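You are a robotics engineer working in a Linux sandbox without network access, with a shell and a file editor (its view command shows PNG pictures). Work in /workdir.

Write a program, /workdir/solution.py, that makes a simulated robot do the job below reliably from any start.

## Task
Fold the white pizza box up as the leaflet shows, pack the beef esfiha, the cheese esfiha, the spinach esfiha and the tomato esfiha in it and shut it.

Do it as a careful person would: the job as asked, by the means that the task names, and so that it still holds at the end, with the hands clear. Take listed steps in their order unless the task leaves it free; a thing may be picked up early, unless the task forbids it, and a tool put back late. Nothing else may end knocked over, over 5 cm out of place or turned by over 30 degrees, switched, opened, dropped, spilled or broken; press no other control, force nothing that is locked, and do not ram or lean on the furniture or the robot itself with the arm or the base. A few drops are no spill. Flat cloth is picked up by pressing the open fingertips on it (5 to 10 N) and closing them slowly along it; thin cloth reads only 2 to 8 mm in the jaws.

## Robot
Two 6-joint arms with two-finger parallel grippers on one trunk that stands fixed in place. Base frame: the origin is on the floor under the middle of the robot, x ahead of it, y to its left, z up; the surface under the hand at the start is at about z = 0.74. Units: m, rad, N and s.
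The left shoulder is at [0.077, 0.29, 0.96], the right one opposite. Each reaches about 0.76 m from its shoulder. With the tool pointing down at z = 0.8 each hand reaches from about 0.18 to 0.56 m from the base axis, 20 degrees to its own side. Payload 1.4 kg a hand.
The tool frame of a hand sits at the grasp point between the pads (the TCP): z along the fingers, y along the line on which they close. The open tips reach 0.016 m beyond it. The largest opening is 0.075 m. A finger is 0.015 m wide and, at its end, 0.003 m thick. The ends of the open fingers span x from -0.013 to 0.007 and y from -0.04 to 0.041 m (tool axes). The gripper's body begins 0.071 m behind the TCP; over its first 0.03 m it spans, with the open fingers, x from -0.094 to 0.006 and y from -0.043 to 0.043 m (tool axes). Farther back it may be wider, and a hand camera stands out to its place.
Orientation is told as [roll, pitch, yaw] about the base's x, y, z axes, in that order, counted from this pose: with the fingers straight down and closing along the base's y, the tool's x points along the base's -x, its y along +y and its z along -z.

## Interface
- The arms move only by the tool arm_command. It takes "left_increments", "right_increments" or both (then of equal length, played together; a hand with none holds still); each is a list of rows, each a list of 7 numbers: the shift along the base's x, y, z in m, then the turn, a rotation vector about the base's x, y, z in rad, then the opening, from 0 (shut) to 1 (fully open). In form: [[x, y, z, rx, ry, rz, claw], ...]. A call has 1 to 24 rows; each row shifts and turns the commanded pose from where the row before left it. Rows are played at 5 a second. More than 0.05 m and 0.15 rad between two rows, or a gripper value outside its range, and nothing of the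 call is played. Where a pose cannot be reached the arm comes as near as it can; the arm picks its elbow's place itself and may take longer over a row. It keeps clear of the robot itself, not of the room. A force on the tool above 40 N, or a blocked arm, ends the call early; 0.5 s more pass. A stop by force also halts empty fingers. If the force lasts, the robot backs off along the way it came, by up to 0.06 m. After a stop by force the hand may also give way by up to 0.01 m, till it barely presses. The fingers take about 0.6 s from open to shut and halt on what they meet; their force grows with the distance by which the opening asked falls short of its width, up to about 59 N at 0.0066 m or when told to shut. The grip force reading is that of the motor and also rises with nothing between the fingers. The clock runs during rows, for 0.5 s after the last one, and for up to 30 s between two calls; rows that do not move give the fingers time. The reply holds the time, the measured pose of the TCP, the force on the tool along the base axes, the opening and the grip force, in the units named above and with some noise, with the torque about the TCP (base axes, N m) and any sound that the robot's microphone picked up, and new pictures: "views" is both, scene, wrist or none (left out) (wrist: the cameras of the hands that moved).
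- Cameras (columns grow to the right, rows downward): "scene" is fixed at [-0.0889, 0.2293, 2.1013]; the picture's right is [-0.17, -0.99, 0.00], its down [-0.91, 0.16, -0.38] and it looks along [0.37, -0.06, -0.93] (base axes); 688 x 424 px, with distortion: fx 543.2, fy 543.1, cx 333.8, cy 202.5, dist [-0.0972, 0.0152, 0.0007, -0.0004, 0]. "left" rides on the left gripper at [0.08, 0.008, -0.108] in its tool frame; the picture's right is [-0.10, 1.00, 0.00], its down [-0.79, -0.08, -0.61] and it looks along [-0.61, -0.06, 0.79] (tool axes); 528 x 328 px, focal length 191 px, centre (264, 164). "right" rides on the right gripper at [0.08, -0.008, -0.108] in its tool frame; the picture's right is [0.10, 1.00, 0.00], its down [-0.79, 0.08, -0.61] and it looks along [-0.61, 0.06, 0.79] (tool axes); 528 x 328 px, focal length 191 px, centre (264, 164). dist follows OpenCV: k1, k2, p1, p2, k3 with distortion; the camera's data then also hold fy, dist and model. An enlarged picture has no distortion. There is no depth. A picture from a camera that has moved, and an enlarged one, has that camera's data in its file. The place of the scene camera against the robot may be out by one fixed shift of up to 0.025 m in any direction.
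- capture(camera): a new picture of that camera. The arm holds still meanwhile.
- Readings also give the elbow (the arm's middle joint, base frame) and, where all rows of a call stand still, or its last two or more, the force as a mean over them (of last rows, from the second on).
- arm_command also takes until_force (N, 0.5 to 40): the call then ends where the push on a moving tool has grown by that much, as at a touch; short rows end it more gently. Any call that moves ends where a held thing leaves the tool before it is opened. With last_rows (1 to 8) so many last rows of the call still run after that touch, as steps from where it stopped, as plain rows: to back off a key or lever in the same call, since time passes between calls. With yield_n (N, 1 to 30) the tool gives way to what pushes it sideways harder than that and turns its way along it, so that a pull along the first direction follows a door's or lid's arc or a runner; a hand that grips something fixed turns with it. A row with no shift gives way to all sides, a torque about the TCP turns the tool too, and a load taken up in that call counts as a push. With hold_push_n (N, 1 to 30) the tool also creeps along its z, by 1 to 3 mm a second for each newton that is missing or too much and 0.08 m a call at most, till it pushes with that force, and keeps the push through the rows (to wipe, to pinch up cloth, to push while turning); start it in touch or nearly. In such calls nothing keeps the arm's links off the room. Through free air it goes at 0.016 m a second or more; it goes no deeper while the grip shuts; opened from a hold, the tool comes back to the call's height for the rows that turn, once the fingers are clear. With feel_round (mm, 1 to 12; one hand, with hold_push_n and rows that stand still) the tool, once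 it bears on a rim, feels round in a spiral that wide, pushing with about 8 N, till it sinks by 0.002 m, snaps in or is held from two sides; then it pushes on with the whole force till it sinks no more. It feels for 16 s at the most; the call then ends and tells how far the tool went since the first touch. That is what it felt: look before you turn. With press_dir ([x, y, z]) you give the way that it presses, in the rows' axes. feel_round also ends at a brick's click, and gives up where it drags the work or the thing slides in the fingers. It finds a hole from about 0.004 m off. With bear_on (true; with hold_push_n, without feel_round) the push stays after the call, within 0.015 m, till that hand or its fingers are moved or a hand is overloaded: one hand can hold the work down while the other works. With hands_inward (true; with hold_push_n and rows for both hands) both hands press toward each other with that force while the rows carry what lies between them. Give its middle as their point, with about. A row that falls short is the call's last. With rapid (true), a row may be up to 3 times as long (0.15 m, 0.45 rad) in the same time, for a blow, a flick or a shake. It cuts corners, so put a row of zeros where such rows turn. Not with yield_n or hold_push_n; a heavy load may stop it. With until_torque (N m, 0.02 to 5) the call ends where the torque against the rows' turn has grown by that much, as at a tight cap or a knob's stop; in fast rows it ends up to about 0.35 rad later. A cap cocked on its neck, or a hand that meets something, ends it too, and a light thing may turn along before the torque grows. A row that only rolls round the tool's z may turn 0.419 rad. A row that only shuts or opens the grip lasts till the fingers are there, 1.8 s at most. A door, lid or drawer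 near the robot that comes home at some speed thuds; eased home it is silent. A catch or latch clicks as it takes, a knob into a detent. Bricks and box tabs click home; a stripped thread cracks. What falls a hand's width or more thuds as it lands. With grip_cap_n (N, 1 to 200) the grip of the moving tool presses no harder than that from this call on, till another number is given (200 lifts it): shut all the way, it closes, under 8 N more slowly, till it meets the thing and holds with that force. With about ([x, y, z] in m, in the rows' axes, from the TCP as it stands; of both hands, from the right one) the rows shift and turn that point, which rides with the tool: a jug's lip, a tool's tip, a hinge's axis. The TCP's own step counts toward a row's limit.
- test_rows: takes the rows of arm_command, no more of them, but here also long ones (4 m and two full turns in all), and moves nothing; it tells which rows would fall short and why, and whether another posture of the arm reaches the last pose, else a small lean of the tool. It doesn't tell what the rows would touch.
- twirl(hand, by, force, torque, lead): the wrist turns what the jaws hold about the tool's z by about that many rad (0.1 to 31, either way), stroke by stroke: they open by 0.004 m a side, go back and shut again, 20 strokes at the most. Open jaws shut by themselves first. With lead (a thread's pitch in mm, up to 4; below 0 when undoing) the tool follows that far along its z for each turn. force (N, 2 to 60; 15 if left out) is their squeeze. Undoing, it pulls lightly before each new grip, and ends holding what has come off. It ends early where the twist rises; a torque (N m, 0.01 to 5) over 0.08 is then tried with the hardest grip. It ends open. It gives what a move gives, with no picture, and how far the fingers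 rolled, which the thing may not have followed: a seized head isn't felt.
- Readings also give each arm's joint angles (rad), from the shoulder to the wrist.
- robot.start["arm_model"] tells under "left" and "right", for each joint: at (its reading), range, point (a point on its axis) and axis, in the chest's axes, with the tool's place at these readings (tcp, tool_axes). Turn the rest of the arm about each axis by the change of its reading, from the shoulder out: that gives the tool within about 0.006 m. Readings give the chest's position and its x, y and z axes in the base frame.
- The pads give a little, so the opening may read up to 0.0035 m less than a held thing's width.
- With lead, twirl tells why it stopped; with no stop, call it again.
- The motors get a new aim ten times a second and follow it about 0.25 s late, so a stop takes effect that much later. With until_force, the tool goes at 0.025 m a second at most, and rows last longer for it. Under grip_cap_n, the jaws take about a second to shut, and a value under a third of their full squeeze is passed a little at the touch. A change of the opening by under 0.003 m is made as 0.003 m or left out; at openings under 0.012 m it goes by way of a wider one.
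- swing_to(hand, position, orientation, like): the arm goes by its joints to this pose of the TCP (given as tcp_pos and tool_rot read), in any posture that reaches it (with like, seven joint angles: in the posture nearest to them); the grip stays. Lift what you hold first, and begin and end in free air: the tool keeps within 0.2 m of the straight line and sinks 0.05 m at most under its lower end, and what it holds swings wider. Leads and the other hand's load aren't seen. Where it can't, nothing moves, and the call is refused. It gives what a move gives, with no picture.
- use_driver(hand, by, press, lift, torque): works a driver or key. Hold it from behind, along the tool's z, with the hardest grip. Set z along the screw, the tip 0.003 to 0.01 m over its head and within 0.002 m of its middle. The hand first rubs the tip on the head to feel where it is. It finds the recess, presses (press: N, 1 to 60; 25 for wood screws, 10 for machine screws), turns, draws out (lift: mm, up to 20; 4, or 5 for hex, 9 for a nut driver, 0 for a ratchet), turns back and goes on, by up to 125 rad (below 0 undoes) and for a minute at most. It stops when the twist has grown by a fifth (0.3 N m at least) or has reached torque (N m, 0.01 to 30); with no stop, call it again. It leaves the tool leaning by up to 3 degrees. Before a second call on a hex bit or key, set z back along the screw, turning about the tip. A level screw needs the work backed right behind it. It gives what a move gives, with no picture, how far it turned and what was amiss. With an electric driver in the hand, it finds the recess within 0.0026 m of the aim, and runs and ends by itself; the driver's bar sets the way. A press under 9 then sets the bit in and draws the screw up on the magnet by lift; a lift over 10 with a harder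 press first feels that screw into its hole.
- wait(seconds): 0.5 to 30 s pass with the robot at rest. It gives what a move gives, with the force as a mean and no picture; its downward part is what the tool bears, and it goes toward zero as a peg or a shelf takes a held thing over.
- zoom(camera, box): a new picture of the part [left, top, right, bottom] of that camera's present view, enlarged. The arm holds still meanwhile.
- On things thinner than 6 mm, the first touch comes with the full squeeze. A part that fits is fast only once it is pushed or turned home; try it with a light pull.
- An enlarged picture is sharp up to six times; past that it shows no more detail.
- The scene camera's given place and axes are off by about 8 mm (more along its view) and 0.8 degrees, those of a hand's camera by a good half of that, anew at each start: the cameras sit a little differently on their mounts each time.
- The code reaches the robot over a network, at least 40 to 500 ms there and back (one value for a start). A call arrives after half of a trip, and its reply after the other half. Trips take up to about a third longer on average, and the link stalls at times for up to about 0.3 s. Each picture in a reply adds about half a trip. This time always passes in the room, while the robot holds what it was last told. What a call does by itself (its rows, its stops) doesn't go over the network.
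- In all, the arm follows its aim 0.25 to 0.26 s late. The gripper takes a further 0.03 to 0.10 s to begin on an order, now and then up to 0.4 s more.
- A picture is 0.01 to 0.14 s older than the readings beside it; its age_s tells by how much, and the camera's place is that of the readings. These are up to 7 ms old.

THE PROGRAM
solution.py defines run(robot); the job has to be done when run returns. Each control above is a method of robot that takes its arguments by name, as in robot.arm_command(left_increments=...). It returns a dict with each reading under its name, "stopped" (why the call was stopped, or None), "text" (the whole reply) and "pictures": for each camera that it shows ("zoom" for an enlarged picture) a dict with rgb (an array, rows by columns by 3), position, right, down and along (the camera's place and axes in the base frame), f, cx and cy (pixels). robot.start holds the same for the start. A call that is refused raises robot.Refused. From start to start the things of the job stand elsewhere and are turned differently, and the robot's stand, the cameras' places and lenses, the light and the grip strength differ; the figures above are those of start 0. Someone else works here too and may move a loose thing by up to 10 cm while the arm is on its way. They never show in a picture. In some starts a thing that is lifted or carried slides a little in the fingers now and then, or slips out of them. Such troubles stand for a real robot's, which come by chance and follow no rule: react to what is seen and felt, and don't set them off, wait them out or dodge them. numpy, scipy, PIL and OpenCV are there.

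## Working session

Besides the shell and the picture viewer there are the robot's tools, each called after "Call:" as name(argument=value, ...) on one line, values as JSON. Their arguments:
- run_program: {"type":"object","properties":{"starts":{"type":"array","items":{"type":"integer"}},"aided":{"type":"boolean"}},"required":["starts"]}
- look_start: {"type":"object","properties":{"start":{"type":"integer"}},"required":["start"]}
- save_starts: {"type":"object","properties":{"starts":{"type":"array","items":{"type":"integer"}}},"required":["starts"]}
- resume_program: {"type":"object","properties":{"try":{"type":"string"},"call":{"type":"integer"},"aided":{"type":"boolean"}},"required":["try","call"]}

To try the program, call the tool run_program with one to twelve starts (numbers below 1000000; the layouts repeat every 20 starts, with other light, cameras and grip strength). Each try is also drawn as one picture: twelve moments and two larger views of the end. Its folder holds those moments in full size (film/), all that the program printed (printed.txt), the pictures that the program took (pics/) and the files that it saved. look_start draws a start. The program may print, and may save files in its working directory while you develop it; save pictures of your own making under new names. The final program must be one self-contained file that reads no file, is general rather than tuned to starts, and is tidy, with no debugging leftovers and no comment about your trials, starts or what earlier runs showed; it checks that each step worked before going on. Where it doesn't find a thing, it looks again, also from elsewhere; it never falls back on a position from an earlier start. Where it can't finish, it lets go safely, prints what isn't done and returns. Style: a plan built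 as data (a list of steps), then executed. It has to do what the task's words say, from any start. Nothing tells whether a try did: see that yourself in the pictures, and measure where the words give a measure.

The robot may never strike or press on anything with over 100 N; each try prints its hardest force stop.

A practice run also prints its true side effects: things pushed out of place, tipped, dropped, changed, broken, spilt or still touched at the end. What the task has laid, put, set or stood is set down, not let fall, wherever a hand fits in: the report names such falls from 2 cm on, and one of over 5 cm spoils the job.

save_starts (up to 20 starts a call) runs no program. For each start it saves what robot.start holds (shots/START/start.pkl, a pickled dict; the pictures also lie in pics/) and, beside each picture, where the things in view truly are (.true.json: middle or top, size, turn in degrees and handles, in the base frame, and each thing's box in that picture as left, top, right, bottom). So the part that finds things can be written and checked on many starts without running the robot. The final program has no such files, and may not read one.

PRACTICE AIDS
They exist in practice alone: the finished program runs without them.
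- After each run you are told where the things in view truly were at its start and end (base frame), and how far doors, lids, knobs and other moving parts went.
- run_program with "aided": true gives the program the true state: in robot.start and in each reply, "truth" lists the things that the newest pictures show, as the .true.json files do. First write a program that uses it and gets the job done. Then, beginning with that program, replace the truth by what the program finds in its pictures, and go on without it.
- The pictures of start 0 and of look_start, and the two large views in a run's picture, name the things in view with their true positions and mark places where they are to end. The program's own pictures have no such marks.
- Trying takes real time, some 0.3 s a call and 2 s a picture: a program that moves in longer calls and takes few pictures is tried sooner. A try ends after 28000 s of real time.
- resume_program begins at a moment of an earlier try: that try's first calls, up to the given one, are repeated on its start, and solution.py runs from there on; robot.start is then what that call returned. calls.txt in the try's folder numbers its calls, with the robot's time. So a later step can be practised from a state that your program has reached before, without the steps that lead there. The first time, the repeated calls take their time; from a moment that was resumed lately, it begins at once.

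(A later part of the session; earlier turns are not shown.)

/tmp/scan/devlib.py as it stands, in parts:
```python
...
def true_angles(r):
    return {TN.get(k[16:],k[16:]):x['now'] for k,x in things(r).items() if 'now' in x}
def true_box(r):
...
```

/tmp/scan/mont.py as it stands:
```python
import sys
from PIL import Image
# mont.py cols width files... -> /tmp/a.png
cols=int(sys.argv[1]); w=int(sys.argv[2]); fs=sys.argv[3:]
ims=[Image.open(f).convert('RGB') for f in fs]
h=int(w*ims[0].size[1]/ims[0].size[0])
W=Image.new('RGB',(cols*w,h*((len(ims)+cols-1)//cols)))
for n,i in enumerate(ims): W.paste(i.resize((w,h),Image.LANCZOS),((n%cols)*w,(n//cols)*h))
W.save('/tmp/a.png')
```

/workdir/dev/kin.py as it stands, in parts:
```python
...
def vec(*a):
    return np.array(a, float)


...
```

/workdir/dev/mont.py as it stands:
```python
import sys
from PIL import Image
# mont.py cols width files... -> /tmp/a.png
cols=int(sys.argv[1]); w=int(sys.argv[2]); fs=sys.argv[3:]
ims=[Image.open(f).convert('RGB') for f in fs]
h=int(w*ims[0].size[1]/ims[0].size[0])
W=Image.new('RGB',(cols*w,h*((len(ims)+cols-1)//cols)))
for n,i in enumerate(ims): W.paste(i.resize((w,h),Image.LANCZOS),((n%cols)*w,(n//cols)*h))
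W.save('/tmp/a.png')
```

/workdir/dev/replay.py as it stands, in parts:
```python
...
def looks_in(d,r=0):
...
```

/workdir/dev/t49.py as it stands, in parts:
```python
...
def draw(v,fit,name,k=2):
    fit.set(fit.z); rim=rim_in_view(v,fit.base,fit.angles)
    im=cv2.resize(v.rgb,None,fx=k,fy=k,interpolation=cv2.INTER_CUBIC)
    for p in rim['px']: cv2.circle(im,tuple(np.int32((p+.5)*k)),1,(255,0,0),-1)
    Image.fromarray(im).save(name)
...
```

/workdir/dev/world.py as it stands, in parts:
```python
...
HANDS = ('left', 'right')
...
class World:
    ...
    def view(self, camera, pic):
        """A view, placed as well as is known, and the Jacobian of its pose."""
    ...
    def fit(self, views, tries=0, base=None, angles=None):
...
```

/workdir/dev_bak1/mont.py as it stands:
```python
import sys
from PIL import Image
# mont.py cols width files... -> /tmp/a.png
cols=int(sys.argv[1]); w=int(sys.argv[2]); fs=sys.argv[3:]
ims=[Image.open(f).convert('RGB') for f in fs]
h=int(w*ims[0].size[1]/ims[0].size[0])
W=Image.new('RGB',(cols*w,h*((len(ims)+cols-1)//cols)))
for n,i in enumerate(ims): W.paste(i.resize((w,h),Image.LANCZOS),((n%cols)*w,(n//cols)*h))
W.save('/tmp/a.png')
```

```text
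truly, parts that move: white pizza box left front ear turns from 90 (shut) to 0 (open) degrees: -0 at the start, -28.1 to 164 on the way, 89.6 at the end; white pizza box left side turns from 90 (shut) to 0 (open) degrees: 0 at the start, 0 to 146.8 on the way, 88.7 at the end; white pizza box front wall turns from 90 (shut) to 0 (open) degrees: -0 at the start, -1 to 91.5 on the way, 89.5 at the end; white pizza box wall top turns from 90 (shut) to 0 (open) degrees: -0 at the start, -0.3 to 97.6 on the way, 79.5 at the end; white pizza box inner wall turns from 90 (shut) to 0 (open) degrees: 0 at the start, 0 to 108.5 on the way, 99.5 at the end; white pizza box left back ear turns from 90 (shut) to 0 (open) degrees: 0 at the start, -28 to 163.2 on the way, 94.1 at the end; white pizza box back wall turns from 90 (shut) to 0 (open) degrees: -0 at the start, -1.2 to 90.5 on the way, 6 at the end; white pizza box right front ear turns from 90 (shut) to 0 (open) degrees: -0 at the start, -27.2 to 156.6 on the way, 89.6 at the end
While trying to fold in the flap: the box is not where it was.
While trying to pack the beef esfiha: it is not where it was.
While trying to shut the lid: the box is not where it was.
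While trying to shut the lid: stopped in row 14 (left hand): the force on the tool passed its limit at 40 N (the readings are from after the stop); the commanded pose is now the measured one.
TIME 1916 cpu 230 sim 1649 {'arm_command': 1322, 'wait': 195, 'capture': 77, 'zoom': 2}

start 12: the program ran to its end; ended at 1522 s after 733 calls; force stops 0; side effects: none; picture: runs/073_start12/film.png
truly, at the start (base frame, m): white pizza box middle [0.468, 0.239, 0.741], turned 16.0 degrees; beef esfiha middle [0.407, -0.183, 0.752], turned -84.0 degrees; white pizza box inside top [0.467, 0.24, 0.743], turned 16.0 degrees; cheese esfiha middle [0.468, -0.12, 0.752], turned -14.0 degrees; spinach esfiha middle [0.542, -0.169, 0.752], turned 56.0 degrees; tomato esfiha middle [0.604, -0.106, 0.752], turned 126.0 degrees; esfiha tray middle [0.505, -0.145, 0.744], turned -84.0 degrees; white pizza box left front ear middle [0.39, 0.09, 0.741], turned to -0.0 degrees (shut 90.0, open 0.0); white pizza box left side middle [0.356, 0.207, 0.741], turned to 0.0 degrees (shut 90.0, open 0.0); white pizza box front wall middle [0.501, 0.122, 0.741], turned to -0.0 degrees (shut 90.0, open 0.0); white pizza box wall top middle [0.508, 0.096, 0.741], turned to -0.0 degrees (shut 90.0, open 0.0); white pizza box left back ear middle [0.324, 0.323, 0.741], turned to 0.0 degrees (shut 90.0, open 0.0); white pizza box inner wall middle [0.515, 0.07, 0.741], turned to 0.0 degrees (shut 90.0, open 0.0); white pizza box back wall middle [0.435, 0.355, 0.741], turned to -0.0 degrees (shut 90.0, open 0.0); white pizza box right front ear middle [0.612, 0.152, 0.741], turned to -0.0 degrees (shut 90.0, open 0.0); white pizza box right side middle [0.579, 0.27, 0.741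], turned to 0.0 degrees (shut 90.0, open 0.0)
truly, at the end (base frame, m): white pizza box middle [0.355, 0.11, 0.741], turned 0.0 degrees; white pizza box inside top [0.355, 0.112, 0.743], turned 0.0 degrees; white pizza box lid middle [0.355, 0.117, 0.786], turned to 94.4 degrees (shut 90.0, open 0.0); white pizza box wall top middle [0.354, 0.016, 0.79], turned to 79.6 degrees (shut 90.0, open 0.0); white pizza box left lid wing middle [0.268, 0.115, 0.767], turned to 91.6 degrees (shut 90.0, open 0.0); white pizza box left side middle [0.263, 0.11, 0.766], turned to 89.7 degrees (shut 90.0, open 0.0); white pizza box inner wall middle [0.354, 0.02, 0.767], turned to 99.4 degrees (shut 90.0, open 0.0); white pizza box lid flap middle [0.354, 0.025, 0.763], turned to 85.4 degrees (shut 90.0, open 0.0); white pizza box front wall middle [0.354, 0.013, 0.766], turned to 89.5 degrees (shut 90.0, open 0.0); white pizza box left front ear middle [0.292, 0.017, 0.766], turned to 89.6 degrees (shut 90.0, open 0.0); white pizza box right lid wing middle [0.44, 0.114, 0.767], turned to 93.8 degrees (shut 90.0, open 0.0); white pizza box back wall middle [0.355, 0.208, 0.766], turned to 87.7 degrees (shut 90.0, open 0.0); white pizza box left back ear middle [0.29, 0.203, 0.766], turned to 90.7 degrees (shut 90.0, open 0.0); white pizza box right side middle [0.446, 0.11, 0.766], turned to 89.6 degrees (shut 90.0, open 0.0); white pizza box right front ear middle [0.417, 0.016, 0.766], turned to 89.6 degrees (shut 90.0, open 0.0); white pizza box right back ear middle [0.42, 0.202, 0.766], turned to 91.5 degrees (shut 90.0, open 0.0)
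truly, parts that move: white pizza box left front ear turns from 90 (shut) to 0 (open) degrees: -0 at the start, -27.9 to 157.4 on the way, 89.6 at the end; white pizza box left side turns from 90 (shut) to 0 (open) degrees: 0 at the start, 0 to 146.7 on the way, 89.7 at the end; white pizza box front wall turns from 90 (shut) to 0 (open) degrees: -0 at the start, -3 to 91.2 on the way, 89.5 at the end; white pizza box wall top turns from 90 (shut) to 0 (open) degrees: -0 at the start, -0.4 to 97.3 on the way, 79.6 at the end; white pizza box left back ear turns from 90 (shut) to 0 (open) degrees: 0 at the start, -27.9 to 163.4 on the way, 90.7 at the end; white pizza box inner wall turns from 90 (shut) to 0 (open) degrees: 0 at the start, 0 to 109.8 on the way, 99.4 at the end; white pizza box back wall turns from 90 (shut) to 0 (open) degrees: -0 at the start, -0.6 to 90.6 on the way, 87.7 at the end; white pizza box right front ear turns from 90 (shut) to 0 (open) degrees: -0 at the start, -27.9 to 154.8 on the way, 89.6 at the end
While trying to pack the beef esfiha: it is not where it was.
While trying to shut the lid: the box is not where it was.
While trying to shut the lid: the box is not where it was.
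TIME 1706 cpu 176 sim 1521 {'arm_command': 1206, 'wait': 162, 'capture': 74, 'zoom': 2}

start 13: the program ran to its end; ended at 1256 s after 619 calls; force stops 0; side effects: none; picture: runs/073_start13/film.png
truly, at the start (base frame, m): white pizza box middle [0.343, 0.181, 0.741], turned 19.0 degrees; beef esfiha middle [0.271, -0.254, 0.752], turned -74.0 degrees; white pizza box inside top [0.343, 0.183, 0.743], turned 19.0 degrees; cheese esfiha middle [0.32, -0.181, 0.752], turned -4.0 degrees; spinach esfiha middle [0.401, -0.215, 0.752], turned 66.0 degrees; tomato esfiha middle [0.451, -0.143, 0.752], turned 136.0 degrees; esfiha tray middle [0.361, -0.198, 0.744], turned -74.0 degrees; white pizza box front wall middle [0.382, 0.067, 0.741], turned to -0.0 degrees (shut 90.0, open 0.0); white pizza box left front ear middle [0.273, 0.028, 0.741], turned to -0.0 degrees (shut 90.0, open 0.0); white pizza box left side middle [0.234, 0.144, 0.741], turned to 0.0 degrees (shut 90.0, open 0.0); white pizza box wall top middle [0.391, 0.041, 0.741], turned to -0.0 degrees (shut 90.0, open 0.0); white pizza box inner wall middle [0.4, 0.016, 0.741], turned to 0.0 degrees (shut 90.0, open 0.0); white pizza box right front ear middle [0.492, 0.103, 0.741], turned to -0.0 degrees (shut 90.0, open 0.0); white pizza box right side middle [0.453, 0.219, 0.741], turned to 0.0 degrees (shut 90.0, open 0.0); white pizza box back wall middle [0.304, 0.296, 0.741], turned to -0.0 degrees (shut 90.0, open 0.0); white pizza box left back ear middle [0.195, 0.258, 0.741], turned to 0.0 degrees (shut 90.0, open 0.0)
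truly, at the end (base frame, m): white pizza box middle [0.355, 0.111, 0.741], turned 0.0 degrees; white pizza box inside top [0.355, 0.112, 0.743], turned 0.0 degrees; white pizza box lid middle [0.355, 0.117, 0.786], turned to 94.0 degrees (shut 90.0, open 0.0); white pizza box wall top middle [0.355, 0.017, 0.79], turned to 80.3 degrees (shut 90.0, open 0.0); white pizza box left lid wing middle [0.269, 0.115, 0.767], turned to 91.5 degrees (shut 90.0, open 0.0); white pizza box left side middle [0.263, 0.11, 0.766], turned to 89.6 degrees (shut 90.0, open 0.0); white pizza box inner wall middle [0.355, 0.021, 0.767], turned to 98.7 degrees (shut 90.0, open 0.0); white pizza box lid flap middle [0.355, 0.025, 0.763], turned to 85.9 degrees (shut 90.0, open 0.0); white pizza box front wall middle [0.355, 0.014, 0.766], turned to 89.5 degrees (shut 90.0, open 0.0); white pizza box back wall middle [0.355, 0.208, 0.766], turned to 88.1 degrees (shut 90.0, open 0.0); white pizza box left back ear middle [0.29, 0.204, 0.766], turned to 90.5 degrees (shut 90.0, open 0.0); white pizza box right side middle [0.447, 0.111, 0.766], turned to 89.5 degrees (shut 90.0, open 0.0); white pizza box right back ear middle [0.42, 0.204, 0.766], turned to 90.2 degrees (shut 90.0, open 0.0); esfiha tray middle [0.361, -0.198, 0.744], turned -74.0 degrees; pizza box leaflet middle [0.648, -0.103, 0.873], turned -88.0 degrees
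truly, parts that move: white pizza box front wall turns from 90 (shut) to 0 (open) degrees: -0 at the start, -0.1 to 90.7 on the way, 89.5 at the end; white pizza box left front ear turns from 90 (shut) to 0 (open) degrees: -0 at the start, -27.9 to 163.6 on the way, 89.6 at the end; white pizza box left side turns from 90 (shut) to 0 (open) degrees: 0 at the start, 0 to 146.2 on the way, 89.6 at the end; white pizza box wall top turns from 90 (shut) to 0 (open) degrees: -0 at the start, -0 to 97.3 on the way, 80.3 at the end; white pizza box inner wall turns from 90 (shut) to 0 (open) degrees: 0 at the start, 0 to 109.7 on the way, 98.7 at the end; white pizza box right front ear turns from 90 (shut) to 0 (open) degrees: -0 at the start, -33.2 to 144.4 on the way, 89.6 at the end; white pizza box right side turns from 90 (shut) to 0 (open) degrees: 0 at the start, 0 to 148 on the way, 89.5 at the end; white pizza box back wall turns from 90 (shut) to 0 (open) degrees: -0 at the start, -2.4 to 90.5 on the way, 88.1 at the end
While trying to fold in the far wing: a pose is out of reach.
While trying to fold in the far wing: a pose is out of reach.
TIME 1498 cpu 149 sim 1255 {'arm_command': 1065, 'wait': 144, 'capture': 55, 'zoom': 2}
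```

```bash
cd /workdir/runs; for s in 2 4 9 1; do echo "#### $s"; awk '/== shut the lid/{c++} c==1' 073_start$s/trace.txt | cut -c1-175 | head -22; done
```

```text
#### 2
== shut the lid 0.8 @606 1389s
611 see (0.67, 59) [12.8 -0.2  0. ]
615 over l [ 2.8 72.7 52. ] F [0. 1. 3.] [-3.  0.] back=90 lid=67 [13.9  2.  -0.1]
619 see (0.64, 56) [13.9  2.  -0.1]
620 tuck r [  6.4 -68.9 122.4] F [-5. -4.  0.] (array([0., 0.]), 62) lid=68 [14.6  1.9  0.4]
621 tuck r [  5.6 -70.2 106.2] F [ 4.  4. -0.] (array([-0., -0.]), 54)  [14.6  1.9  0.4]
622 tuck r [  4.7 -73.1  86.2] F [ 4.  2. -0.] (array([-1., -1.]), 50) flap=72 lid=75 [14.6  1.9  0.4]
623 tuck r [  4.6 -65.9  85.1] F [ 4.  1. -1.] (array([ 2., -0.]), 44) flap=89 back=86 lid=78 [14.2  0.9  0.7]
624 tuck r [  4.1 -61.   86.9] F [ 2.  0. -1.] (array([3., 2.]), 37) flap=107 [14.2  0.5  0.7]
625 tuck r [  4.2 -65.2  77.2] F [ 2. -1.  1.] (array([1., 3.]), 37) flap=103 lid=81 [14.2  0.5  0.7]
626 tuck r [  4.2 -67.3  66.7] F [-2. -2.  1.] (array([0., 1.]), 36) flap=99 lid=84 [14.2  0.5  0.7]
627 tuck r [  5.1 -70.1  65.2] F [-1. -2.  1.] (array([ 1., -1.]), 38) flap=91 lid=85 [14.2  0.5  0.7]
628 tuck r [  7.  -84.3  64.3] F [-3. -2.  1.] (array([-2., -1.]), 57) back=87 lid=87 [14.2  1.9  0.7]
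629 tuck r [  6.3 -86.2  50.7] F [ 3.  3. -0.] (array([-2., -3.]), 59) flap=89 lid=91 [14.2  1.9  0.7]
630 tuck r [  5.1 -85.3  39.1] F [0. 1. 2.] (array([-1., -2.]), 59) flap=87 back=89 bearF=92 bearN=92 lid=93 [14.2  1.9  0.7]
631 tuck r [  6.  -85.8  39.8] F [1. 1. 3.] (array([-2., -1.]), 59)  [14.2  1.9  0.7]
632 home r [  6.  -85.7  39.9] F [1. 0. 3.]   [14.2  1.9  0.7]
633 home r [  6.2 -84.   89.8] F [-1. -1. -2.]   [14.2  1.9  0.7]
637 locate (0.71, 62) [14.1  1.9  0.6]
637 box [361. 101.  -1.] [13.3  0.3 -0.2] lid=93(-11) flap=87(-11) back=89(+0)
#### 4
== shut the lid 0.2 @638 1526s
643 see (0.58, 29) [1.  9.5 0.6]
647 over l [ 5.  72.  52.6] F [-3.  0.  4.] [-3.  2.] back=90 lid=65 [2.1 9.5 0.7]
651 see (0.68, 37) [2.1 9.2 0.7]
652 tuck r [  4.7 -68.2 125. ] F [-6. -3. -1.] (array([-0.,  1.]), 61) lid=66 [ 4.2 10.1  1.3]
653 tuck r [  5.  -69.7 108. ] F [5. 3. 0.] (array([-1., -1.]), 54)  [ 4.2 10.1  1.3]
654 tuck r [  4.2 -73.9  85.7] F [2. 1. 1.] (array([-2., -1.]), 50) flap=73 lid=74 [ 4.2 10.1  1.3]
655 tuck r [  2.6 -65.8  85.7] F [ 2. -2.  0.] (array([2., 0.]), 44) flap=90 back=87 lid=77 [4.5 9.1 1.6]
656 tuck r [  2.8 -59.9  86.8] F [ 2. -2.  1.] (array([4., 2.]), 37) flap=109 back=86 lid=78 [3.5 9.1 1.6]
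657 tuck r [  2.8 -64.1  75.3] F [-1. -2.  4.] (array([2., 1.]), 37) flap=105 lid=81 [3.5 8.7 1.6]
658 tuck r [  3.3 -68.2  67.6] F [-2. -2.  0.] (array([-0.,  2.]), 36) flap=98 back=87 lid=83 [3.5 8.7 1.6]
659 tuck r [  4.5 -70.7  64.6] F [-4. -3.  1.] (array([-0., -1.]), 38) flap=91 lid=85 [3.5 9.1 1.6]
660 tuck r [  7.2 -85.1  64.1] F [-6. -2.  1.] (array([-3., -2.]), 57) lid=86 [3.5 9.1 1.6]
661 tuck r [  6.2 -86.3  51.5] F [1. 1. 2.] (array([-2., -2.]), 59) flap=89 lid=90 [3.5 9.1 1.6]
662 tuck r [  5.9 -85.7  40.2] F [2. 0. 2.] (array([-2., -0.]), 59) flap=87 back=89 lid=93 [3.5 9.1 1.6]
663 tuck r [  5.7 -85.2  39.1] F [-3. -2.  3.] (array([-1., -2.]), 59)  [3.5 9.1 1.6]
664 home r [  5.7 -85.   39.2] F [-2. -1.  3.]   [3.5 9.1 1.6]
665 home r [  4.2 -84.5  90.3] F [-1. -0. -2.]   [3.5 9.1 1.6]
669 locate (0.74, 73) [3.7 9.1 1.6]
669 box [366. 103.  13.] [ 3.8 10.4  0.7] lid=94(-11) top=82(-7) flap=86(-12) back=88(+0)
#### 9
== shut the lid 1.0 @572 1518s
577 see (0.71, 70) [-9.   2.7  0.1]
581 over l [ 3.6 74.2 51.5] F [2. 1. 2.] [-2. -0.] back=90 lid=69 [-9.   1.1  0.5]
585 see (0.73, 70) [-9.   1.1  0.5]
586 tuck r [ -0.  -73.7 114.8] F [-1. -1. -0.] (array([-1.,  1.]), 62)  [-10.3   3.4   0.6]
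587 tuck r [  0.3 -73.4  97. ] F [ 4.  3. -1.] (array([-0., -1.]), 55) lid=71 [-10.3   3.4   0.6]
588 tuck r [  0.1 -72.9  84.2] F [ 1.  2. -1.] (array([-1., -2.]), 50) flap=76 lid=75 [-10.6   3.1   0.3]
589 tuck r [ -0.8 -65.8  84.6] F [-3. -2. -0.] (array([2., 0.]), 44) flap=92 back=86 lid=78 [-10.6   2.4   0.3]
590 tuck r [ -0.9 -60.8  86.3] F [ 3. -1.  1.] (array([2., 2.]), 37) flap=107 [-12.    1.1   0.6]
591 tuck r [ -0.7 -63.1  76.1] F [-1. -1.  3.] (array([2., 3.]), 37) lid=81 [-12.    1.1   0.6]
592 tuck r [ -0.1 -66.8  65.9] F [ 0. -1.  1.] (array([0., 1.]), 36) flap=104 lid=84 [-12.    1.1   0.6]
593 tuck r [  0.7 -69.9  64.1] F [-1. -2.  0.] (array([ 0., -1.]), 38) flap=91 back=87 lid=85 [-12.    1.1   0.6]
594 tuck r [  1.5 -83.3  63.3] F [-1. -1. -0.] (array([-1., -1.]), 57) lid=87 [-12.    2.1   0.6]
595 tuck r [  2.1 -85.7  49.7] F [3. 4. 0.] (array([-2., -3.]), 59) flap=89 lid=91 [-12.    2.1   0.6]
596 tuck r [  0.7 -85.5  39.3] F [2. 2. 2.] (array([-2., -0.]), 59) flap=88 back=89 bearN=92 bearF=92 lid=93 [-12.    2.1   0.6]
597 tuck r [  0.7 -84.7  39. ] F [1. 0. 5.] (array([-1., -1.]), 59)  [-12.    2.1   0.6]
598 home r [  0.7 -84.5  39.1] F [1. 0. 5.]  bearN=91 bearF=91 [-12.    2.1   0.6]
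599 home r [ -0.5 -84.4  89.7] F [ 1. -0. -1.]  back=88 flap=86 [-12.    2.1   0.6]
603 locate (0.69, 66) [-12.    2.1   0.6]
603 box [364.  88.  -7.] [-7.   4.2  0.8] lid=94(-9) top=82(-9) flap=86(-14) back=88(+0)
#### 1
== shut the lid 0.2 @581 1658s
586 see (0.46, 13) [-8.1  9.   2.6]
STOP 590 stopped in row 8 (left hand): the force on the tool passed its limit at 46 N (the readings
MOVED 590 white pizza [  1. -22.   0.]
MOVED 590 beef esfiha [ -2. -22.   0.]
MOVED 590 cheese esfi [  2. -21.   0.]
MOVED 590 spinach esf [ -2. -26.   0.]
MOVED 590 tomato esfi [  3. -25.   0.]
590 BACK OFF stopped in row 8 (left hand): the force on the tool passed its limit at 46 N (th
MOVED 593 white pizza [-2. 15.  0.]
MOVED 593 beef esfiha [-1. 15.  0.]
MOVED 593 cheese esfi [-2. 13.  0.]
MOVED 593 spinach esf [-2. 16.  0.]
MOVED 593 tomato esfi [-2. 15.  0.]
598 locate (0.45, 15) [-7.  24.4 -1.5]
602 locate (0.39, 7) [-6.5 24.4 -1.6]
606 locate (0.63, 49) [-6.9 23.9 -1.2]
606 box [369.  35.  10.] [-5.9  9.6  2.2] bearN=94(-7) wingN=88(+4) bearF=95(-7) back=16(+4) lid=32(-27)
```

```bash
cd /workdir/dev; cat replay.py t49.py | head -50; sed -n 1,38p vis.py; sed -n 52,266p vis.py
```

```text
from devrig import *
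import glob, copy
def looks(runs):
    for r in runs:
        for d in sorted(glob.glob(f'/workdir/runs/{r:03d}_*')):
            yield from looks_in(d,r)
def looks_in(d,r=0):
    if not os.path.exists(d+'/log.pkl'): return
    S=sorted(glob.glob(d+'/state_*.pkl'))
    s=int(d.split('start')[1]); start=pickle.load(open(S[0],'rb'))['start'] if S else pickle.load(open(f'/workdir/shots/{s}/start.pkl','rb'))
    last=None
    for e in pickle.load(open(d+'/log.pkl','rb')):
        n,name,kw,rep,before,pics=e[:6]
        if 'left_tcp_pos' in rep: last=rep
        if name=='capture' and before is not None and last is not None:
            W=World(start); W.note(last)
            for k,v in before.items(): setattr(W,k,copy.deepcopy(v))
            W.P=W.P.astype(float)
            yield r,n,W,kw['camera'],pics[kw['camera']],rep
from replay import *
from PIL import Image
def draw(v,fit,name,k=2):
    fit.set(fit.z); rim=rim_in_view(v,fit.base,fit.angles)
    im=cv2.resize(v.rgb,None,fx=k,fy=k,interpolation=cv2.INTER_CUBIC)
    for p in rim['px']: cv2.circle(im,tuple(np.int32((p+.5)*k)),1,(255,0,0),-1)
    Image.fromarray(im).save(name)
if __name__=='__main__':
  for r,n,W,cam,pic,rep in looks([67]):
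    if n not in(340,427): continue
    v=W.view(cam,pic); T=true_angles(rep); print(n,{k:round(T[k]) for k in('front','top','inner') if k in T},{k:round(W.angles[k]) for k in('front','top','inner')})
    best=W.fit([v],2); print(' best',round(best.score),round(best.share,2),[round(best.angles[k]) for k in('front','top','inner')]); draw(v,best,f'/tmp/f{n}.png')
    for g in ((0,0,0),(43,1,1),(50,15,3),(55,35,6),(60,45,25),(70,55,50),(80,65,75),(90,81,98)):
        f=W.fit([v],0,best.base,{**best.angles,**dict(zip(('front','top','inner'),g))}); print('  ',g,round(f.score),round(f.share,2),[round(f.angles[k]) for k in('front','top','inner')])
from model import *


class View:
    """A picture with its camera; T is the present belief of the camera's pose."""

    def __init__(self, pic, T=None, hidden=None):
        u, _, vt = np.linalg.svd(np.c_[pic['right'], pic['down'], pic['along']])
        self.given = pose(u @ vt, pic['position'])
        self.T = self.given.copy() if T is None else T
        self.f, self.c = float(pic['f']), vec(pic['cx'] - .5, pic['cy'] - .5)
        self.rgb = np.ascontiguousarray(pic['rgb'])
        self.size = vec(*self.rgb.shape[1::-1])
        if pic.get('dist') is not None:
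            K = np.array([[self.f, 0, self.c[0]], [0, pic.get('fy', self.f), self.c[1]], [0, 0, 1]])
            flat = np.array([[self.f, 0, self.c[0]], [0, self.f, self.c[1]], [0, 0, 1]])
            self.rgb = cv2.undistort(self.rgb, K, np.asarray(pic['dist'], float), None, flat)
        self.gray = cv2.GaussianBlur(self.rgb.astype('f4').mean(2), (0, 0), .7) + 25
        self.hidden = np.zeros(self.gray.shape, bool) if hidden is None else hidden
        self._near = None

    def project(self, pts):
        q = apply(inv(self.T), pts)
        return q[..., :2] / np.maximum(q[..., 2:], 1e-3) * self.f + self.c, q[..., 2]

    def rays(self, px):
        d = (np.asarray(px, float) - self.c) / self.f
        return np.concatenate([d, np.ones(d.shape[:-1] + (1,))], -1) @ self.T[:3, :3].T

    def on_level(self, px, z):
        d = self.rays(px)
        return self.T[:3, 3] + d * ((z - self.T[2, 3]) / d[..., 2:])

    def sees(self, px, depth, rim=3):
        ok = (depth > .02) & (px >= rim).all(-1) & (px < self.size - 1 - rim).all(-1)
        i = np.clip(px, 0, self.size - 1).astype(int)
        return ok & ~self.hidden[i[..., 1], i[..., 0]]

                                   for a in np.arange(16) * np.pi / 8])
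        return self._near


def _rim_points(step=.006):
    """Points along the panels' edges: panel, place, outward direction, and the panel beyond where the edge is a crease."""
    rows = []
    loops = [(k, p[3], 1) for k, p in PANELS.items()]
    loops += [('base', vec((a, -92), (b, -92), (b, -87.7), (a, -87.7)) / 1000, -1) for a, b in ((32, 68.2), (-68.2, -32))]
    for name, o, sign in loops:
        nxt = np.roll(o, -1, 0)
        sign *= np.sign((o[:, 0] * nxt[:, 1] - o[:, 1] * nxt[:, 0]).sum())
        kin = [k for k, p in PANELS.items() if p[0] == name or k == PANELS[name][0]]
        for a, b in zip(o, nxt):
            length = np.linalg.norm(b - a)
            n = max(1, int(round(length / step)))
            out = sign * vec((b - a)[1], -(b - a)[0]) / length
            for t in (np.arange(n) + .5) / n if length > .004 else []:
                p = a + t * (b - a)
                beyond = [k for k in kin if inside(PANELS[k][3], p[None] + out * .0008)[0]] + [name]
                rows.append((name, [*p, 0], [*out, 0], beyond[0]))
    return map(np.array, zip(*rows))


def inside(outline, pts):
    a, b = outline, np.roll(outline, -1, 0)
    x, y = pts[:, :1], pts[:, 1:2]
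    cross = (a[:, 1] > y) != (b[:, 1] > y)
    at = a[:, 0] + (y - a[:, 1]) * (b[:, 0] - a[:, 0]) / (b[:, 1] - a[:, 1] + 1e-12)
    return (cross & (x < at)).sum(1) % 2 == 1


RIM_PANEL, RIM_POINT, RIM_OUT, RIM_BEYOND = _rim_points()
RIM_CUT = RIM_PANEL == RIM_BEYOND


def lineage(name):
    return [] if name == 'base' else [name] + lineage(PANELS[name][0])


RIM_MOVED_BY = np.array([[k in lineage(n) for k in FOLDS] for n in RIM_PANEL])


def card_along(poses, eye, pts):
    """For the ray from the eye through each point: where (1 = at the point) it meets each panel, or inf."""
    out = np.full((len(pts), len(poses)), np.inf)
    for j, (name, T) in enumerate(poses.items()):
        e, q = apply(inv(T), eye), apply(inv(T), pts)
        t = e[2] / (e[2] - q[:, 2] + 1e-12)
        hit = (t > 0) & inside(PANELS[name][3], e[:2] + t[:, None] * (q[:, :2] - e[:2]))
        out[hit, j] = t[hit]
    return out


def rim_points(base, angles, eye):
    """The card's cut edges and outer creases that can be seen from a place: which, where, their direction, and whether nothing lies behind."""
    poses = panel_poses(base, angles)
    P, out, up, next_up = np.zeros((4,) + RIM_POINT.shape)
    own = np.zeros((len(P), len(poses)), bool)
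    for j, (name, T) in enumerate(poses.items()):
        m = RIM_PANEL == name
        P[m], out[m], up[m], next_up[RIM_BEYOND == name] = apply(T, RIM_POINT[m]), RIM_OUT[m] @ T[:3, :3].T, T[:3, 2], T[:3, 2]
        own[:, j] = m | (RIM_BEYOND == name)
    ray = P - eye
    i = np.flatnonzero(RIM_CUT | (dot(up, next_up) < .8) & (dot(ray, up) > np.maximum(dot(ray, next_up), 0)))
    ray, out, up, own = ray[i], out[i], up[i], own[i]
    dist = np.linalg.norm(ray, axis=1)
    along = np.cross(up, out) * np.sign(dot(ray, up))[:, None]
    across = np.cross(along, ray)
    across /= np.linalg.norm(across, axis=1)[:, None]
    P = P[i] - up * (CARD / 2 * np.sign(dot(ray, up)))[:, None] + out * .001 * ~RIM_CUT[i, None]
    keep = ~((card_along(poses, eye, P - across * .0005) < 1 - .002 / dist[:, None]) & ~own).any(1)
    gap = (np.where(own, np.inf, card_along(poses, eye, P + across * np.maximum(dist / 64, .004)[:, None])).min(1) - 1) * dist
    keep &= gap > .006
    return [a[keep] for a in (i, P, along, np.isinf(gap) & RIM_CUT[i])]


def rim_in_view(view, base, angles):
    """The card's edges as this view should show them, with how they move with the camera, the box and its folds."""
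    poses, eye = panel_poses(base, angles), view.T[:3, 3]
    rim = rim_points(base, angles, eye)
    px, depth = view.project(rim[1])
    i, P, along, free, px, depth = (a[view.sees(px, depth)] for a in rim + [px, depth])
    R = view.T[:3, :3]
    lens = (R.T[None, :2] - ((px - view.c) / view.f)[:, :, None] * R[:, 2]) * (view.f / depth)[:, None, None]
    along = np.einsum('nij,nj->ni', lens, along)
    normal = along[:, ::-1] * [1, -1] / np.linalg.norm(along, axis=1)[:, None]
    I = np.eye(3)
    moves = [np.broadcast_to(-a, P.shape) for a in I] + [np.cross(P - eye, a) for a in I]
    moves += [np.broadcast_to(a, P.shape) for a in I] + [np.cross(a, P - base[:3, 3]) for a in I]
    for j, name in enumerate(FOLDS):
        T, (_, point, axis, _) = poses[name], PANELS[name]
        moves.append(np.cross(T[:3, :3] @ axis, P - apply(T, point)) * RIM_MOVED_BY[i, j:j + 1])
    return dict(px=px, normal=normal, free=free, panel=RIM_PANEL[i], weight=np.where(RIM_CUT[i], 1, .5), J=lens @ np.stack(moves, -1))


def edge_offsets(view, rim, reach):
    """How far along its normal each rim point finds an edge, and how clear that edge is."""
    s = np.arange(-np.ceil(reach) - 2, np.ceil(reach) + 2.1, .5)
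    n = rim['normal']
    at = rim['px'][:, None, None] + s[:, None, None] * n[:, None, None] + vec(-1.5, 0, 1.5)[:, None] * (n[:, ::-1] * [1, -1])[:, None, None]
    at = at.reshape(len(n), -1, 2).astype('f4')
    line = cv2.remap(view.gray, at, None, cv2.INTER_LINEAR, borderMode=cv2.BORDER_REPLICATE).reshape(len(n), -1, 3).mean(2)
    blind = cv2.remap(np.uint8(view.hidden), at, None, cv2.INTER_NEAREST).reshape(len(n), -1, 3).any(2)
    drop, s = (line[:, :-4] - line[:, 4:]) / line.mean(1, keepdims=True), s[2:-2]
    drop = np.where(rim['free'][:, None], np.maximum(drop, -.4 * drop), np.abs(drop)) * ~blind[:, 2:-2]
    peak = np.zeros_like(drop, bool)
    peak[:, 1:-1] = (drop[:, 1:-1] >= drop[:, :-2]) & (drop[:, 1:-1] > drop[:, 2:])
    best = np.clip((np.sqrt(drop) * peak * np.exp(-(s / reach) ** 2)).argmax(1), 1, len(s) - 2)
    a, b, c = (drop[np.arange(len(n)), best + k] for k in (-1, 0, 1))
    clear = np.clip((b - .02) / .08, 0, 1) * peak[np.arange(len(n)), best]
    return s[best] + .25 * np.clip((a - c) / (a - 2 * b + c - 1e-9), -1, 1), clear


def best_places(view, places, pts, alongs, free, blur, count):
    """The poses, out of many, at which an outline lies best on the view's edges; no two of them alike."""
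    pick = np.linspace(0, len(pts) - 1, 90).astype(int)
    gains = []
    for part in np.array_split(places, len(places) // 4000 + 1):
        px, depth = view.project(apply(part, pts[pick]))
        along = view.project(apply(part, pts[pick] + alongs[pick] * .002))[0] - px
        way = np.round(np.arctan2(-along[..., 0], along[..., 1]) * 8 / np.pi).astype(int) % 16
        x, y = np.moveaxis(np.clip(px, 0, view.size - 1).astype(int), -1, 0)
        near = np.minimum(view.nearness()[way, y, x], np.where(free[pick], np.inf, view.nearness()[way - 8, y, x]))
        gains.append(((.7 - np.minimum(near * depth / view.f / blur, 1)) * view.sees(px, depth)).sum(1))
    gain, best = np.concatenate(gains), []
    for _ in range(count):
        best.append(places[gain.argmax()])
        gain[np.abs((places - best[-1])[:, :2, [0, 3]] / (10, 1)).max((1, 2)) < 1.5 * blur] = -np.inf
    return best


def nudged(T, d):
    return pose(rot(d[3:6]) @ T[:3, :3], T[:3, 3] + d[:3])


class Fit:
    """Fits the cameras' poses, the box's pose and its folds to the edges in some views.
    spread: a square root of the prior covariance; 6 rows a view, 6 for the box, one a fold."""

    def __init__(self, views, base, angles, spread):
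        self.views = views
        self.base0, self.angles0 = base, vec(*[angles.get(k, 0) for k in FOLDS])
        u, s, vt = np.linalg.svd(spread, full_matrices=False)
        self.S, self.basis = (u * s)[:, s > 1e-5], vt[s > 1e-5]
        self.set(np.zeros(self.S.shape[1]))

    def set(self, z):
        self.z, d, n = z, self.S @ z, 6 * len(self.views)
        for i, v in enumerate(self.views):
            v.T = nudged(v.prior, d[6 * i:])
        self.base = nudged(self.base0, d[n:])
        self.angles = dict(zip(FOLDS, self.angles0 + np.degrees(d[n + 6:])))

    def rims(self):
        out, n = [], 6 * len(self.views)
        for i, v in enumerate(self.views):
            rim = rim_in_view(v, self.base, self.angles)
            rim['J'] = rim['J'] @ np.r_[self.S[6 * i:6 * i + 6], self.S[n:]]
            if len(rim['px']):
                out.append((v, rim))
        return out

    def refine(self, reaches=(8, 6, 4, 3, 2.5, 2, 2)):
        for reach in reaches:
            rows, self.found = [], []
            for v, rim in self.rims():
                off, clear = edge_offsets(v, rim, reach)
                rows.append((np.einsum('ni,nij->nj', rim['normal'], rim['J']), off, clear, rim['weight']))
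                self.found.append((v, rim, off, clear))
            if not rows:
                self.score = self.share = 0
                self.cov = np.eye(len(self.z))
                return self
            J, off, clear, weight = (np.concatenate(x) for x in zip(*rows))
            step = np.zeros(len(self.z))
            for scale in (1, .6, .35, .3):
                w = weight * clear / (1 + ((off - J @ step) / (scale * reach)) ** 2) ** 2 / max(1, reach / 2) ** 2
                H = J.T @ (J * w[:, None]) + np.eye(len(step))
                step = np.linalg.solve(H, J.T @ (w * off) - self.z)
            self.set(self.z + step)
        hit = clear * np.exp(-(off - J @ step) ** 2 / 1.5)
        self.share, self.cov = hit @ weight / weight.sum(), np.linalg.inv(H)
        self.score = (hit - .35) @ weight - .5 * self.z @ self.z
        return self

    def search(self, tries=4, seed=0):
        """Random search over the whole spread, then refinement of the best guesses."""
        rng, best = np.random.default_rng(seed), None
        for attempt in range(tries + 1):
            self.set(np.zeros(len(self.z)))
            if attempt:
                zs = rng.normal(size=(1500, len(self.z)))
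                for blur in (14, 10, 7, 5, 4, 3):
                    cost = (zs ** 2).sum(1) / 400
                    rims = self.rims()
                    for v, rim in rims:
                        pick = rng.permutation(len(rim['px']))[:120]
                        at = rim['px'][pick] + np.einsum('nij,sj->sni', rim['J'][pick], zs - self.z, optimize=True)
                        way = np.round(np.arctan2(*rim['normal'][pick].T[::-1]) * 8 / np.pi).astype(int) % 16
                        x, y = np.clip(at, 0, v.size - 1).astype(int).transpose(2, 0, 1)
                        d = v.nearness()[way, y, x]
                        d = np.where(rim['free'][pick], d, np.minimum(d, v.nearness()[(way + 8) % 16, y, x]))
                        miss = np.where(v.sees(at, np.ones(x.shape), 0), np.minimum(d / blur, 1), .75)
                        cost += miss.mean(1) * len(rim['px']) / sum(len(r['px']) for _, r in rims)
                    top = zs[np.argsort(cost)[:40]]
                    self.set(top[:5].mean(0))
                    zs = top[rng.integers(0, 40, 1500) * rng.integers(0, 40, 1500) // 40]
                    zs = zs + rng.normal(size=(1500, 40)) @ (top - top.mean(0)) * .09 + .03 * rng.normal(size=zs.shape)
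                self.set(top[0])
            self.refine()
            if best is None or self.score > best[0]:
                best = self.score, self.z
        self.set(best[1])
        return self.refine((2,))
```

```bash
cd /workdir/dev; cat > t54.py <<'EOF'
from t49 import *
ims=[]
for s,N in ((2,637),(9,603),(4,669),(1,586)):
  for r,n,W,cam,pic,rep in looks_in(f'/workdir/runs/073_start{s}'):
    if n!=N: continue
    v=W.view(cam,pic); T=true_angles(rep); K=('back','lid','flap'); print(s,n,[round(T.get(k,-99)) for k in K],[round(W.angles[k]) for k in K])
    best=W.fit([v],2); print(' best',round(best.score),round(best.share,2),[round(best.angles[k]) for k in K]); draw(v,best,f'/tmp/f{s}.png')
    if s!=1:
      for g in ((86,78,68),(86,78,-7),(88,93,86)):
        f=W.fit([v],0,best.base,{**best.angles,**dict(zip(K,g))}); print('  ',g,round(f.score),round(f.share,2),[round(f.angles[k]) for k in K])
EOF
python3 t54.py; python3 mont.py 2 800 /tmp/f2.png /tmp/f9.png /tmp/f4.png /tmp/f1.png
```

```text
2 637 [89, 93, 87] [88, 93, 86]
 best 59 0.72 [89, 94, 86]
   (86, 78, 68) 62 0.71 [89, 82, 76]
   (86, 78, -7) 31 0.55 [89, 78, -7]
   (88, 93, 86) 59 0.72 [89, 94, 86]
9 603 [88, 94, 86] [88, 93, 86]
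 best 54 0.7 [90, 100, 86]
   (86, 78, 68) 66 0.69 [89, 84, 72]
   (86, 78, -7) 39 0.57 [90, 83, -6]
   (88, 93, 86) 46 0.66 [89, 105, 86]
4 669 [88, 94, 86] [88, 93, 86]
 best 55 0.7 [89, 97, 86]
   (86, 78, 68) 73 0.74 [89, 83, 75]
   (86, 78, -7) 32 0.56 [87, 77, -6]
   (88, 93, 86) 54 0.69 [89, 97, 86]
1 586 [-99, 9, 69] [33, 7, 72]
 best 13 0.46 [33, 7, 72]
```

View /tmp/a.png

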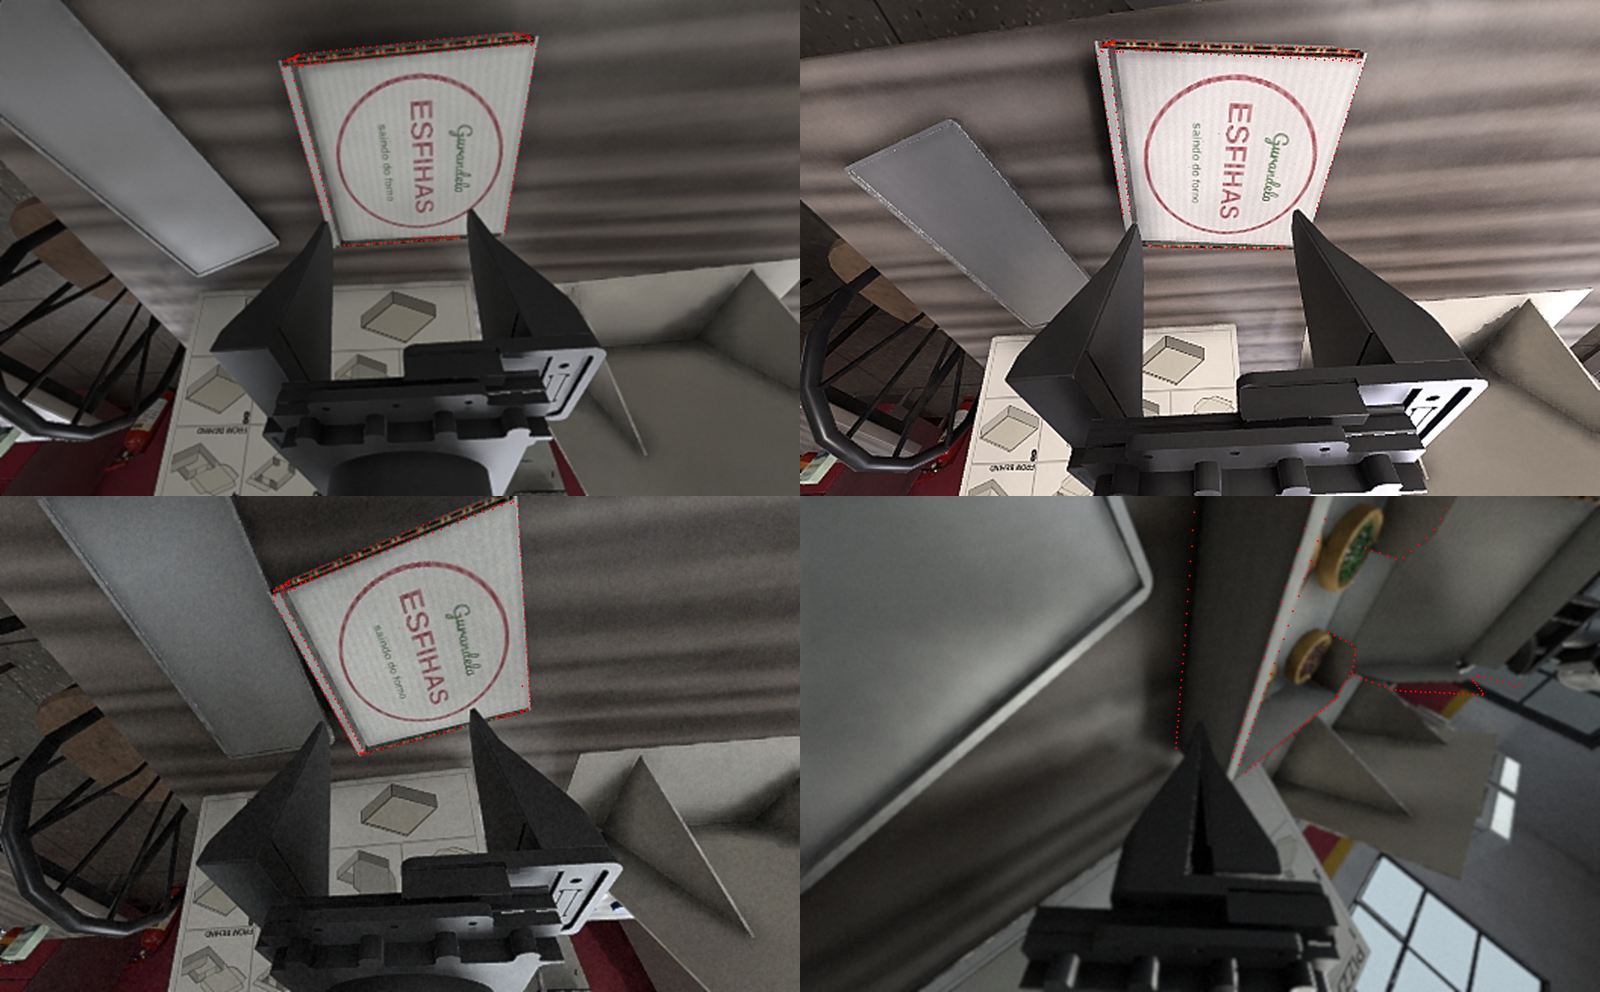

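```bash
cd /workdir/runs; grep -n -B6 -m1 "== shut the lid" 073_start1/trace.txt | cut -c1-170; echo; awk '/== shut the lid/{c++} c>=1' 073_start11/trace.txt | cut -c1-175 | grep -v "esfi" | head -30;  echo; awk '/== shut the lid/{c++} c>=1' 073_start12/trace.txt | cut -c1-175 | grep -v "tuck" | head -20; cd ../dev; cat > lg.py <<'EOF'
import sys
from devrig import *
d,a,b=sys.argv[1],int(sys.argv[2]),int(sys.argv[3])
for n,name,kw,r,before,pics,aim in pickle.load(open(f'/workdir/runs/{d}/log.pkl','rb')):
    if a<=n<=b and 'left_tcp_pos' in r:
        B=true_box(r); T=true_angles(r)
        print(n,name[:4],*[f"{h[0]} {np.round(vec(*r[h+'_tcp_pos'])*1000)} aim{np.round((aim[h][:3,3]-r[h+'_tcp_pos'])*1000)} F{np.round(r[h+'_force'])}" for h in (sys.argv[4:] or HANDS)],{k:round(T[k]) for k in('back','lid') if k in T},(r['stopped'] or '')[:20])
EOF
python3 lg.py 073_start1 584 592
```

```text
293-574 carry r [-41.1 -39.   71.5] F [-4. -3. -1.] (50.7, 6.8)  [-7.8  9.9  2.6]
294-MOVED 575 tomato esfi [ -1.  -1. -61.]
295-575 carry r [-42.3 -39.8   9.6] F [-1. -1.  6.] (50.7, 7.3)  [-7.7  9.9  2.5]
296-575 carry r [-42.3 -39.8   9.6] F [-1. -1.  6.] (50.7, 7.3)  [-7.7  9.9  2.5]
297-581 locate (0.65, 60) [-7.7  9.8  2.4]
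298-581 box [369.  51.   7.] [-8.   9.   2.4] back=23(+10)
299:== shut the lid 0.2 @581 1658s

== shut the lid 0.7 @683 1687s
688 see (0.49, 23) [-6.1 12.6  2.4]
692 over l [ 4.  77.4 48.6] F [ 1.  2. -1.] [ 1. -3.]  [-7.4  6.4  2. ]
696 see (0.53, 23) [-7.4  6.4  2. ]
697 tuck r [  5.5 -72.1 113.6] F [-5. -6. -0.] (array([2., 0.]), 63)  [-8.3 11.9  2.5]
698 tuck r [  6.2 -75.4  94.9] F [4. 4. 0.] (array([-1., -2.]), 56)  [-8.3 11.9  2.5]
699 tuck r [  6.  -72.   86.4] F [ 4.  3. -1.] (array([-0., -1.]), 50)  [-8.3 11.9  2.5]
700 tuck r [  5.7 -63.6  87.8] F [ 4.  3. -1.] (array([4., 2.]), 44)  [-8.3 11.9  2.5]
701 tuck r [  5.  -58.9  89.9] F [ 3.  2. -1.] (array([5., 5.]), 37)  [-8.3 11.9  2.5]
702 tuck r [  4.7 -66.3  74.7] F [ 2.  2. -1.] (array([-1.,  1.]), 37)  [-8.3 11.9  2.5]
703 tuck r [  5.2 -68.   67.6] F [-2. -2.  0.] (array([-0.,  1.]), 36)  [-8.3 11.9  2.5]
704 tuck r [  5.7 -75.1  62.1] F [-2. -2.  0.] (array([-4., -4.]), 38)  [-8.3 11.9  2.5]
705 tuck r [  5.8 -87.1  62.9] F [-3. -4. -0.] (array([-5., -3.]), 57)  [-8.1 17.1  2.3]
706 tuck r [  6.3 -87.6  49.9] F [ 2.  3. -0.] (array([-3., -3.]), 59)  [-8.1 17.1  2.3]
707 tuck r [  5.  -86.3  37.5] F [ 2.  4. -1.] (array([-2., -3.]), 59)  [-8.1 17.1  2.3]
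708 tuck r [  3.2 -86.9  38.1] F [0. 0. 0.] (array([-3., -2.]), 59)  [-8.1 17.1  2.3]
709 home r [  3. -87.  38.] F [ 1.  1. -0.]   [-8.1 17.1  2.3]
710 home r [  8.3 -80.6  95.7] F [-4. -3. -0.]   [-8.1 16.8  2.3]
714 locate (0.62, 50) [-8.1 16.9  2.3]
714 box [368. 122.  -1.] [-5.4  8.   2.2] front=90(-8) fearF=90(+0) back=5(+93)
== shut the lid 3.4 @714 1729s
714 place (array([360.,  95.,   0.]), 3.2) 
714 place (array([390., 110.,   0.]), 3.5) 
714 place (array([360., 155.,   0.]), 2.2) 
714 place (array([370.,  50.,  -7.]), 3.4) 
714 place (array([360.,  95.,  14.]), 1.8) 
714 place (array([360., 110., -14.]), 3.2) 
714 place (array([380.,  50.,   7.]), 2.2) 
714 place (array([350.,  35.,   0.]), 1.9) 
714 place (array([380., 155.,   7.]), 1.6) 

== shut the lid 0.6 @678 1615s
683 see (0.54, 36) [-1.9 -0.5 -1. ]
687 over l [ 1.2 73.  53.1] F [-0.  0.  3.] [-3.  1.] back=90 lid=65 [-1.5 -1.4 -0.8]
691 see (0.65, 48) [-1.5 -1.4 -0.8]
704 home r [  5.4 -85.5  40.1] F [-1. -1.  1.]   [-5.3 -3.8  0.1]
705 home r [  5.6 -83.2  90.2] F [ 1.  0. -2.]  flap=86 bearF=91 [-5.3 -3.8  0.1]
709 locate (0.66, 47) [-5.3 -3.7 -0. ]
709 box [364.  98.  -1.] [ 1.4 -2.2 -0.6] lid=94(-15) top=80(-7) flap=86(-5) back=88(+1)
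== shut the lid 0.6 @709 1668s
MOVED 711 white pizza [  1. -12.   0.]
MOVED 711 beef esfiha [  1. -12.   0.]
713 see (0.37, -2) [ 0.7 10.  -0.3]
713 BACK OFF the box is not where it was
MOVED 715 white pizza [-6. 22.  0.]
MOVED 715 beef esfiha [-7. 23.  0.]
MOVED 715 spinach esf [-7. 21.  0.]
MOVED 715 tomato esfi [-5. 21.  0.]
721 locate (0.73, 59) [  7.2 -12.3  -1.3]
721 box [358. 107.  -1.] [ 1.1 -3.  -0.7] lid=94(-21) top=80(-7)
== shut the lid 0.3 @721 1687s
584 arm_ l [343. 397. 845.] aim[ 1.  0. -1.] F[-2. -2.  0.] r [400. -92. 790.] aim[-0.  1. -2.] F[-0.  0.  1.] {'lid': 9} 
585 wait l [343. 397. 845.] aim[ 1.  0. -1.] F[-1. -2.  1.] r [400. -92. 790.] aim[-0.  1. -2.] F[-1.  0.  2.] {'lid': 9} 
587 arm_ l [343. 397. 845.] aim[ 1. -0. -1.] F[-1. -1.  0.] r [391. -69. 778.] aim[ 1. -0. -1.] F[-5. -2.  3.] {'lid': 9} 
588 arm_ l [344. 371. 844.] aim[ 2. -0. -0.] F[ 2.  2. -0.] r [391. -69. 779.] aim[ 1. -0. -1.] F[-1.  1.  0.] {'lid': 10} 
589 arm_ l [364. 186. 835.] aim[  9. -64. -32.] F[-2. -1.  1.] r [392. -68. 778.] aim[-1.  1.  1.] F[-2. -1.  0.] {'back': 47, 'lid': 54} 
590 arm_ l [364. 123. 834.] aim[  9.  -0. -30.] F[-2.  2.  5.] r [398. -88. 767.] aim[-7. 22. 12.] F[ 0. -4. -0.] {'back': 66, 'lid': 60} stopped in row 8 (le
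591 arm_ l [364. 124. 833.] aim[-1. -1.  1.] F[-1.  1.  3.] r [398. -88. 767.] aim[ 0. -0.  0.] F[ 0. -4.  2.] {'back': 66, 'lid': 59} 
592 arm_ l [367. 152. 868.] aim[-4. -2.  5.] F[-1.  0. -1.] r [397. -85. 769.] aim[ 1. -3. -2.] F[ 0. -2.  1.] {'back': 51, 'lid': 57} 
```

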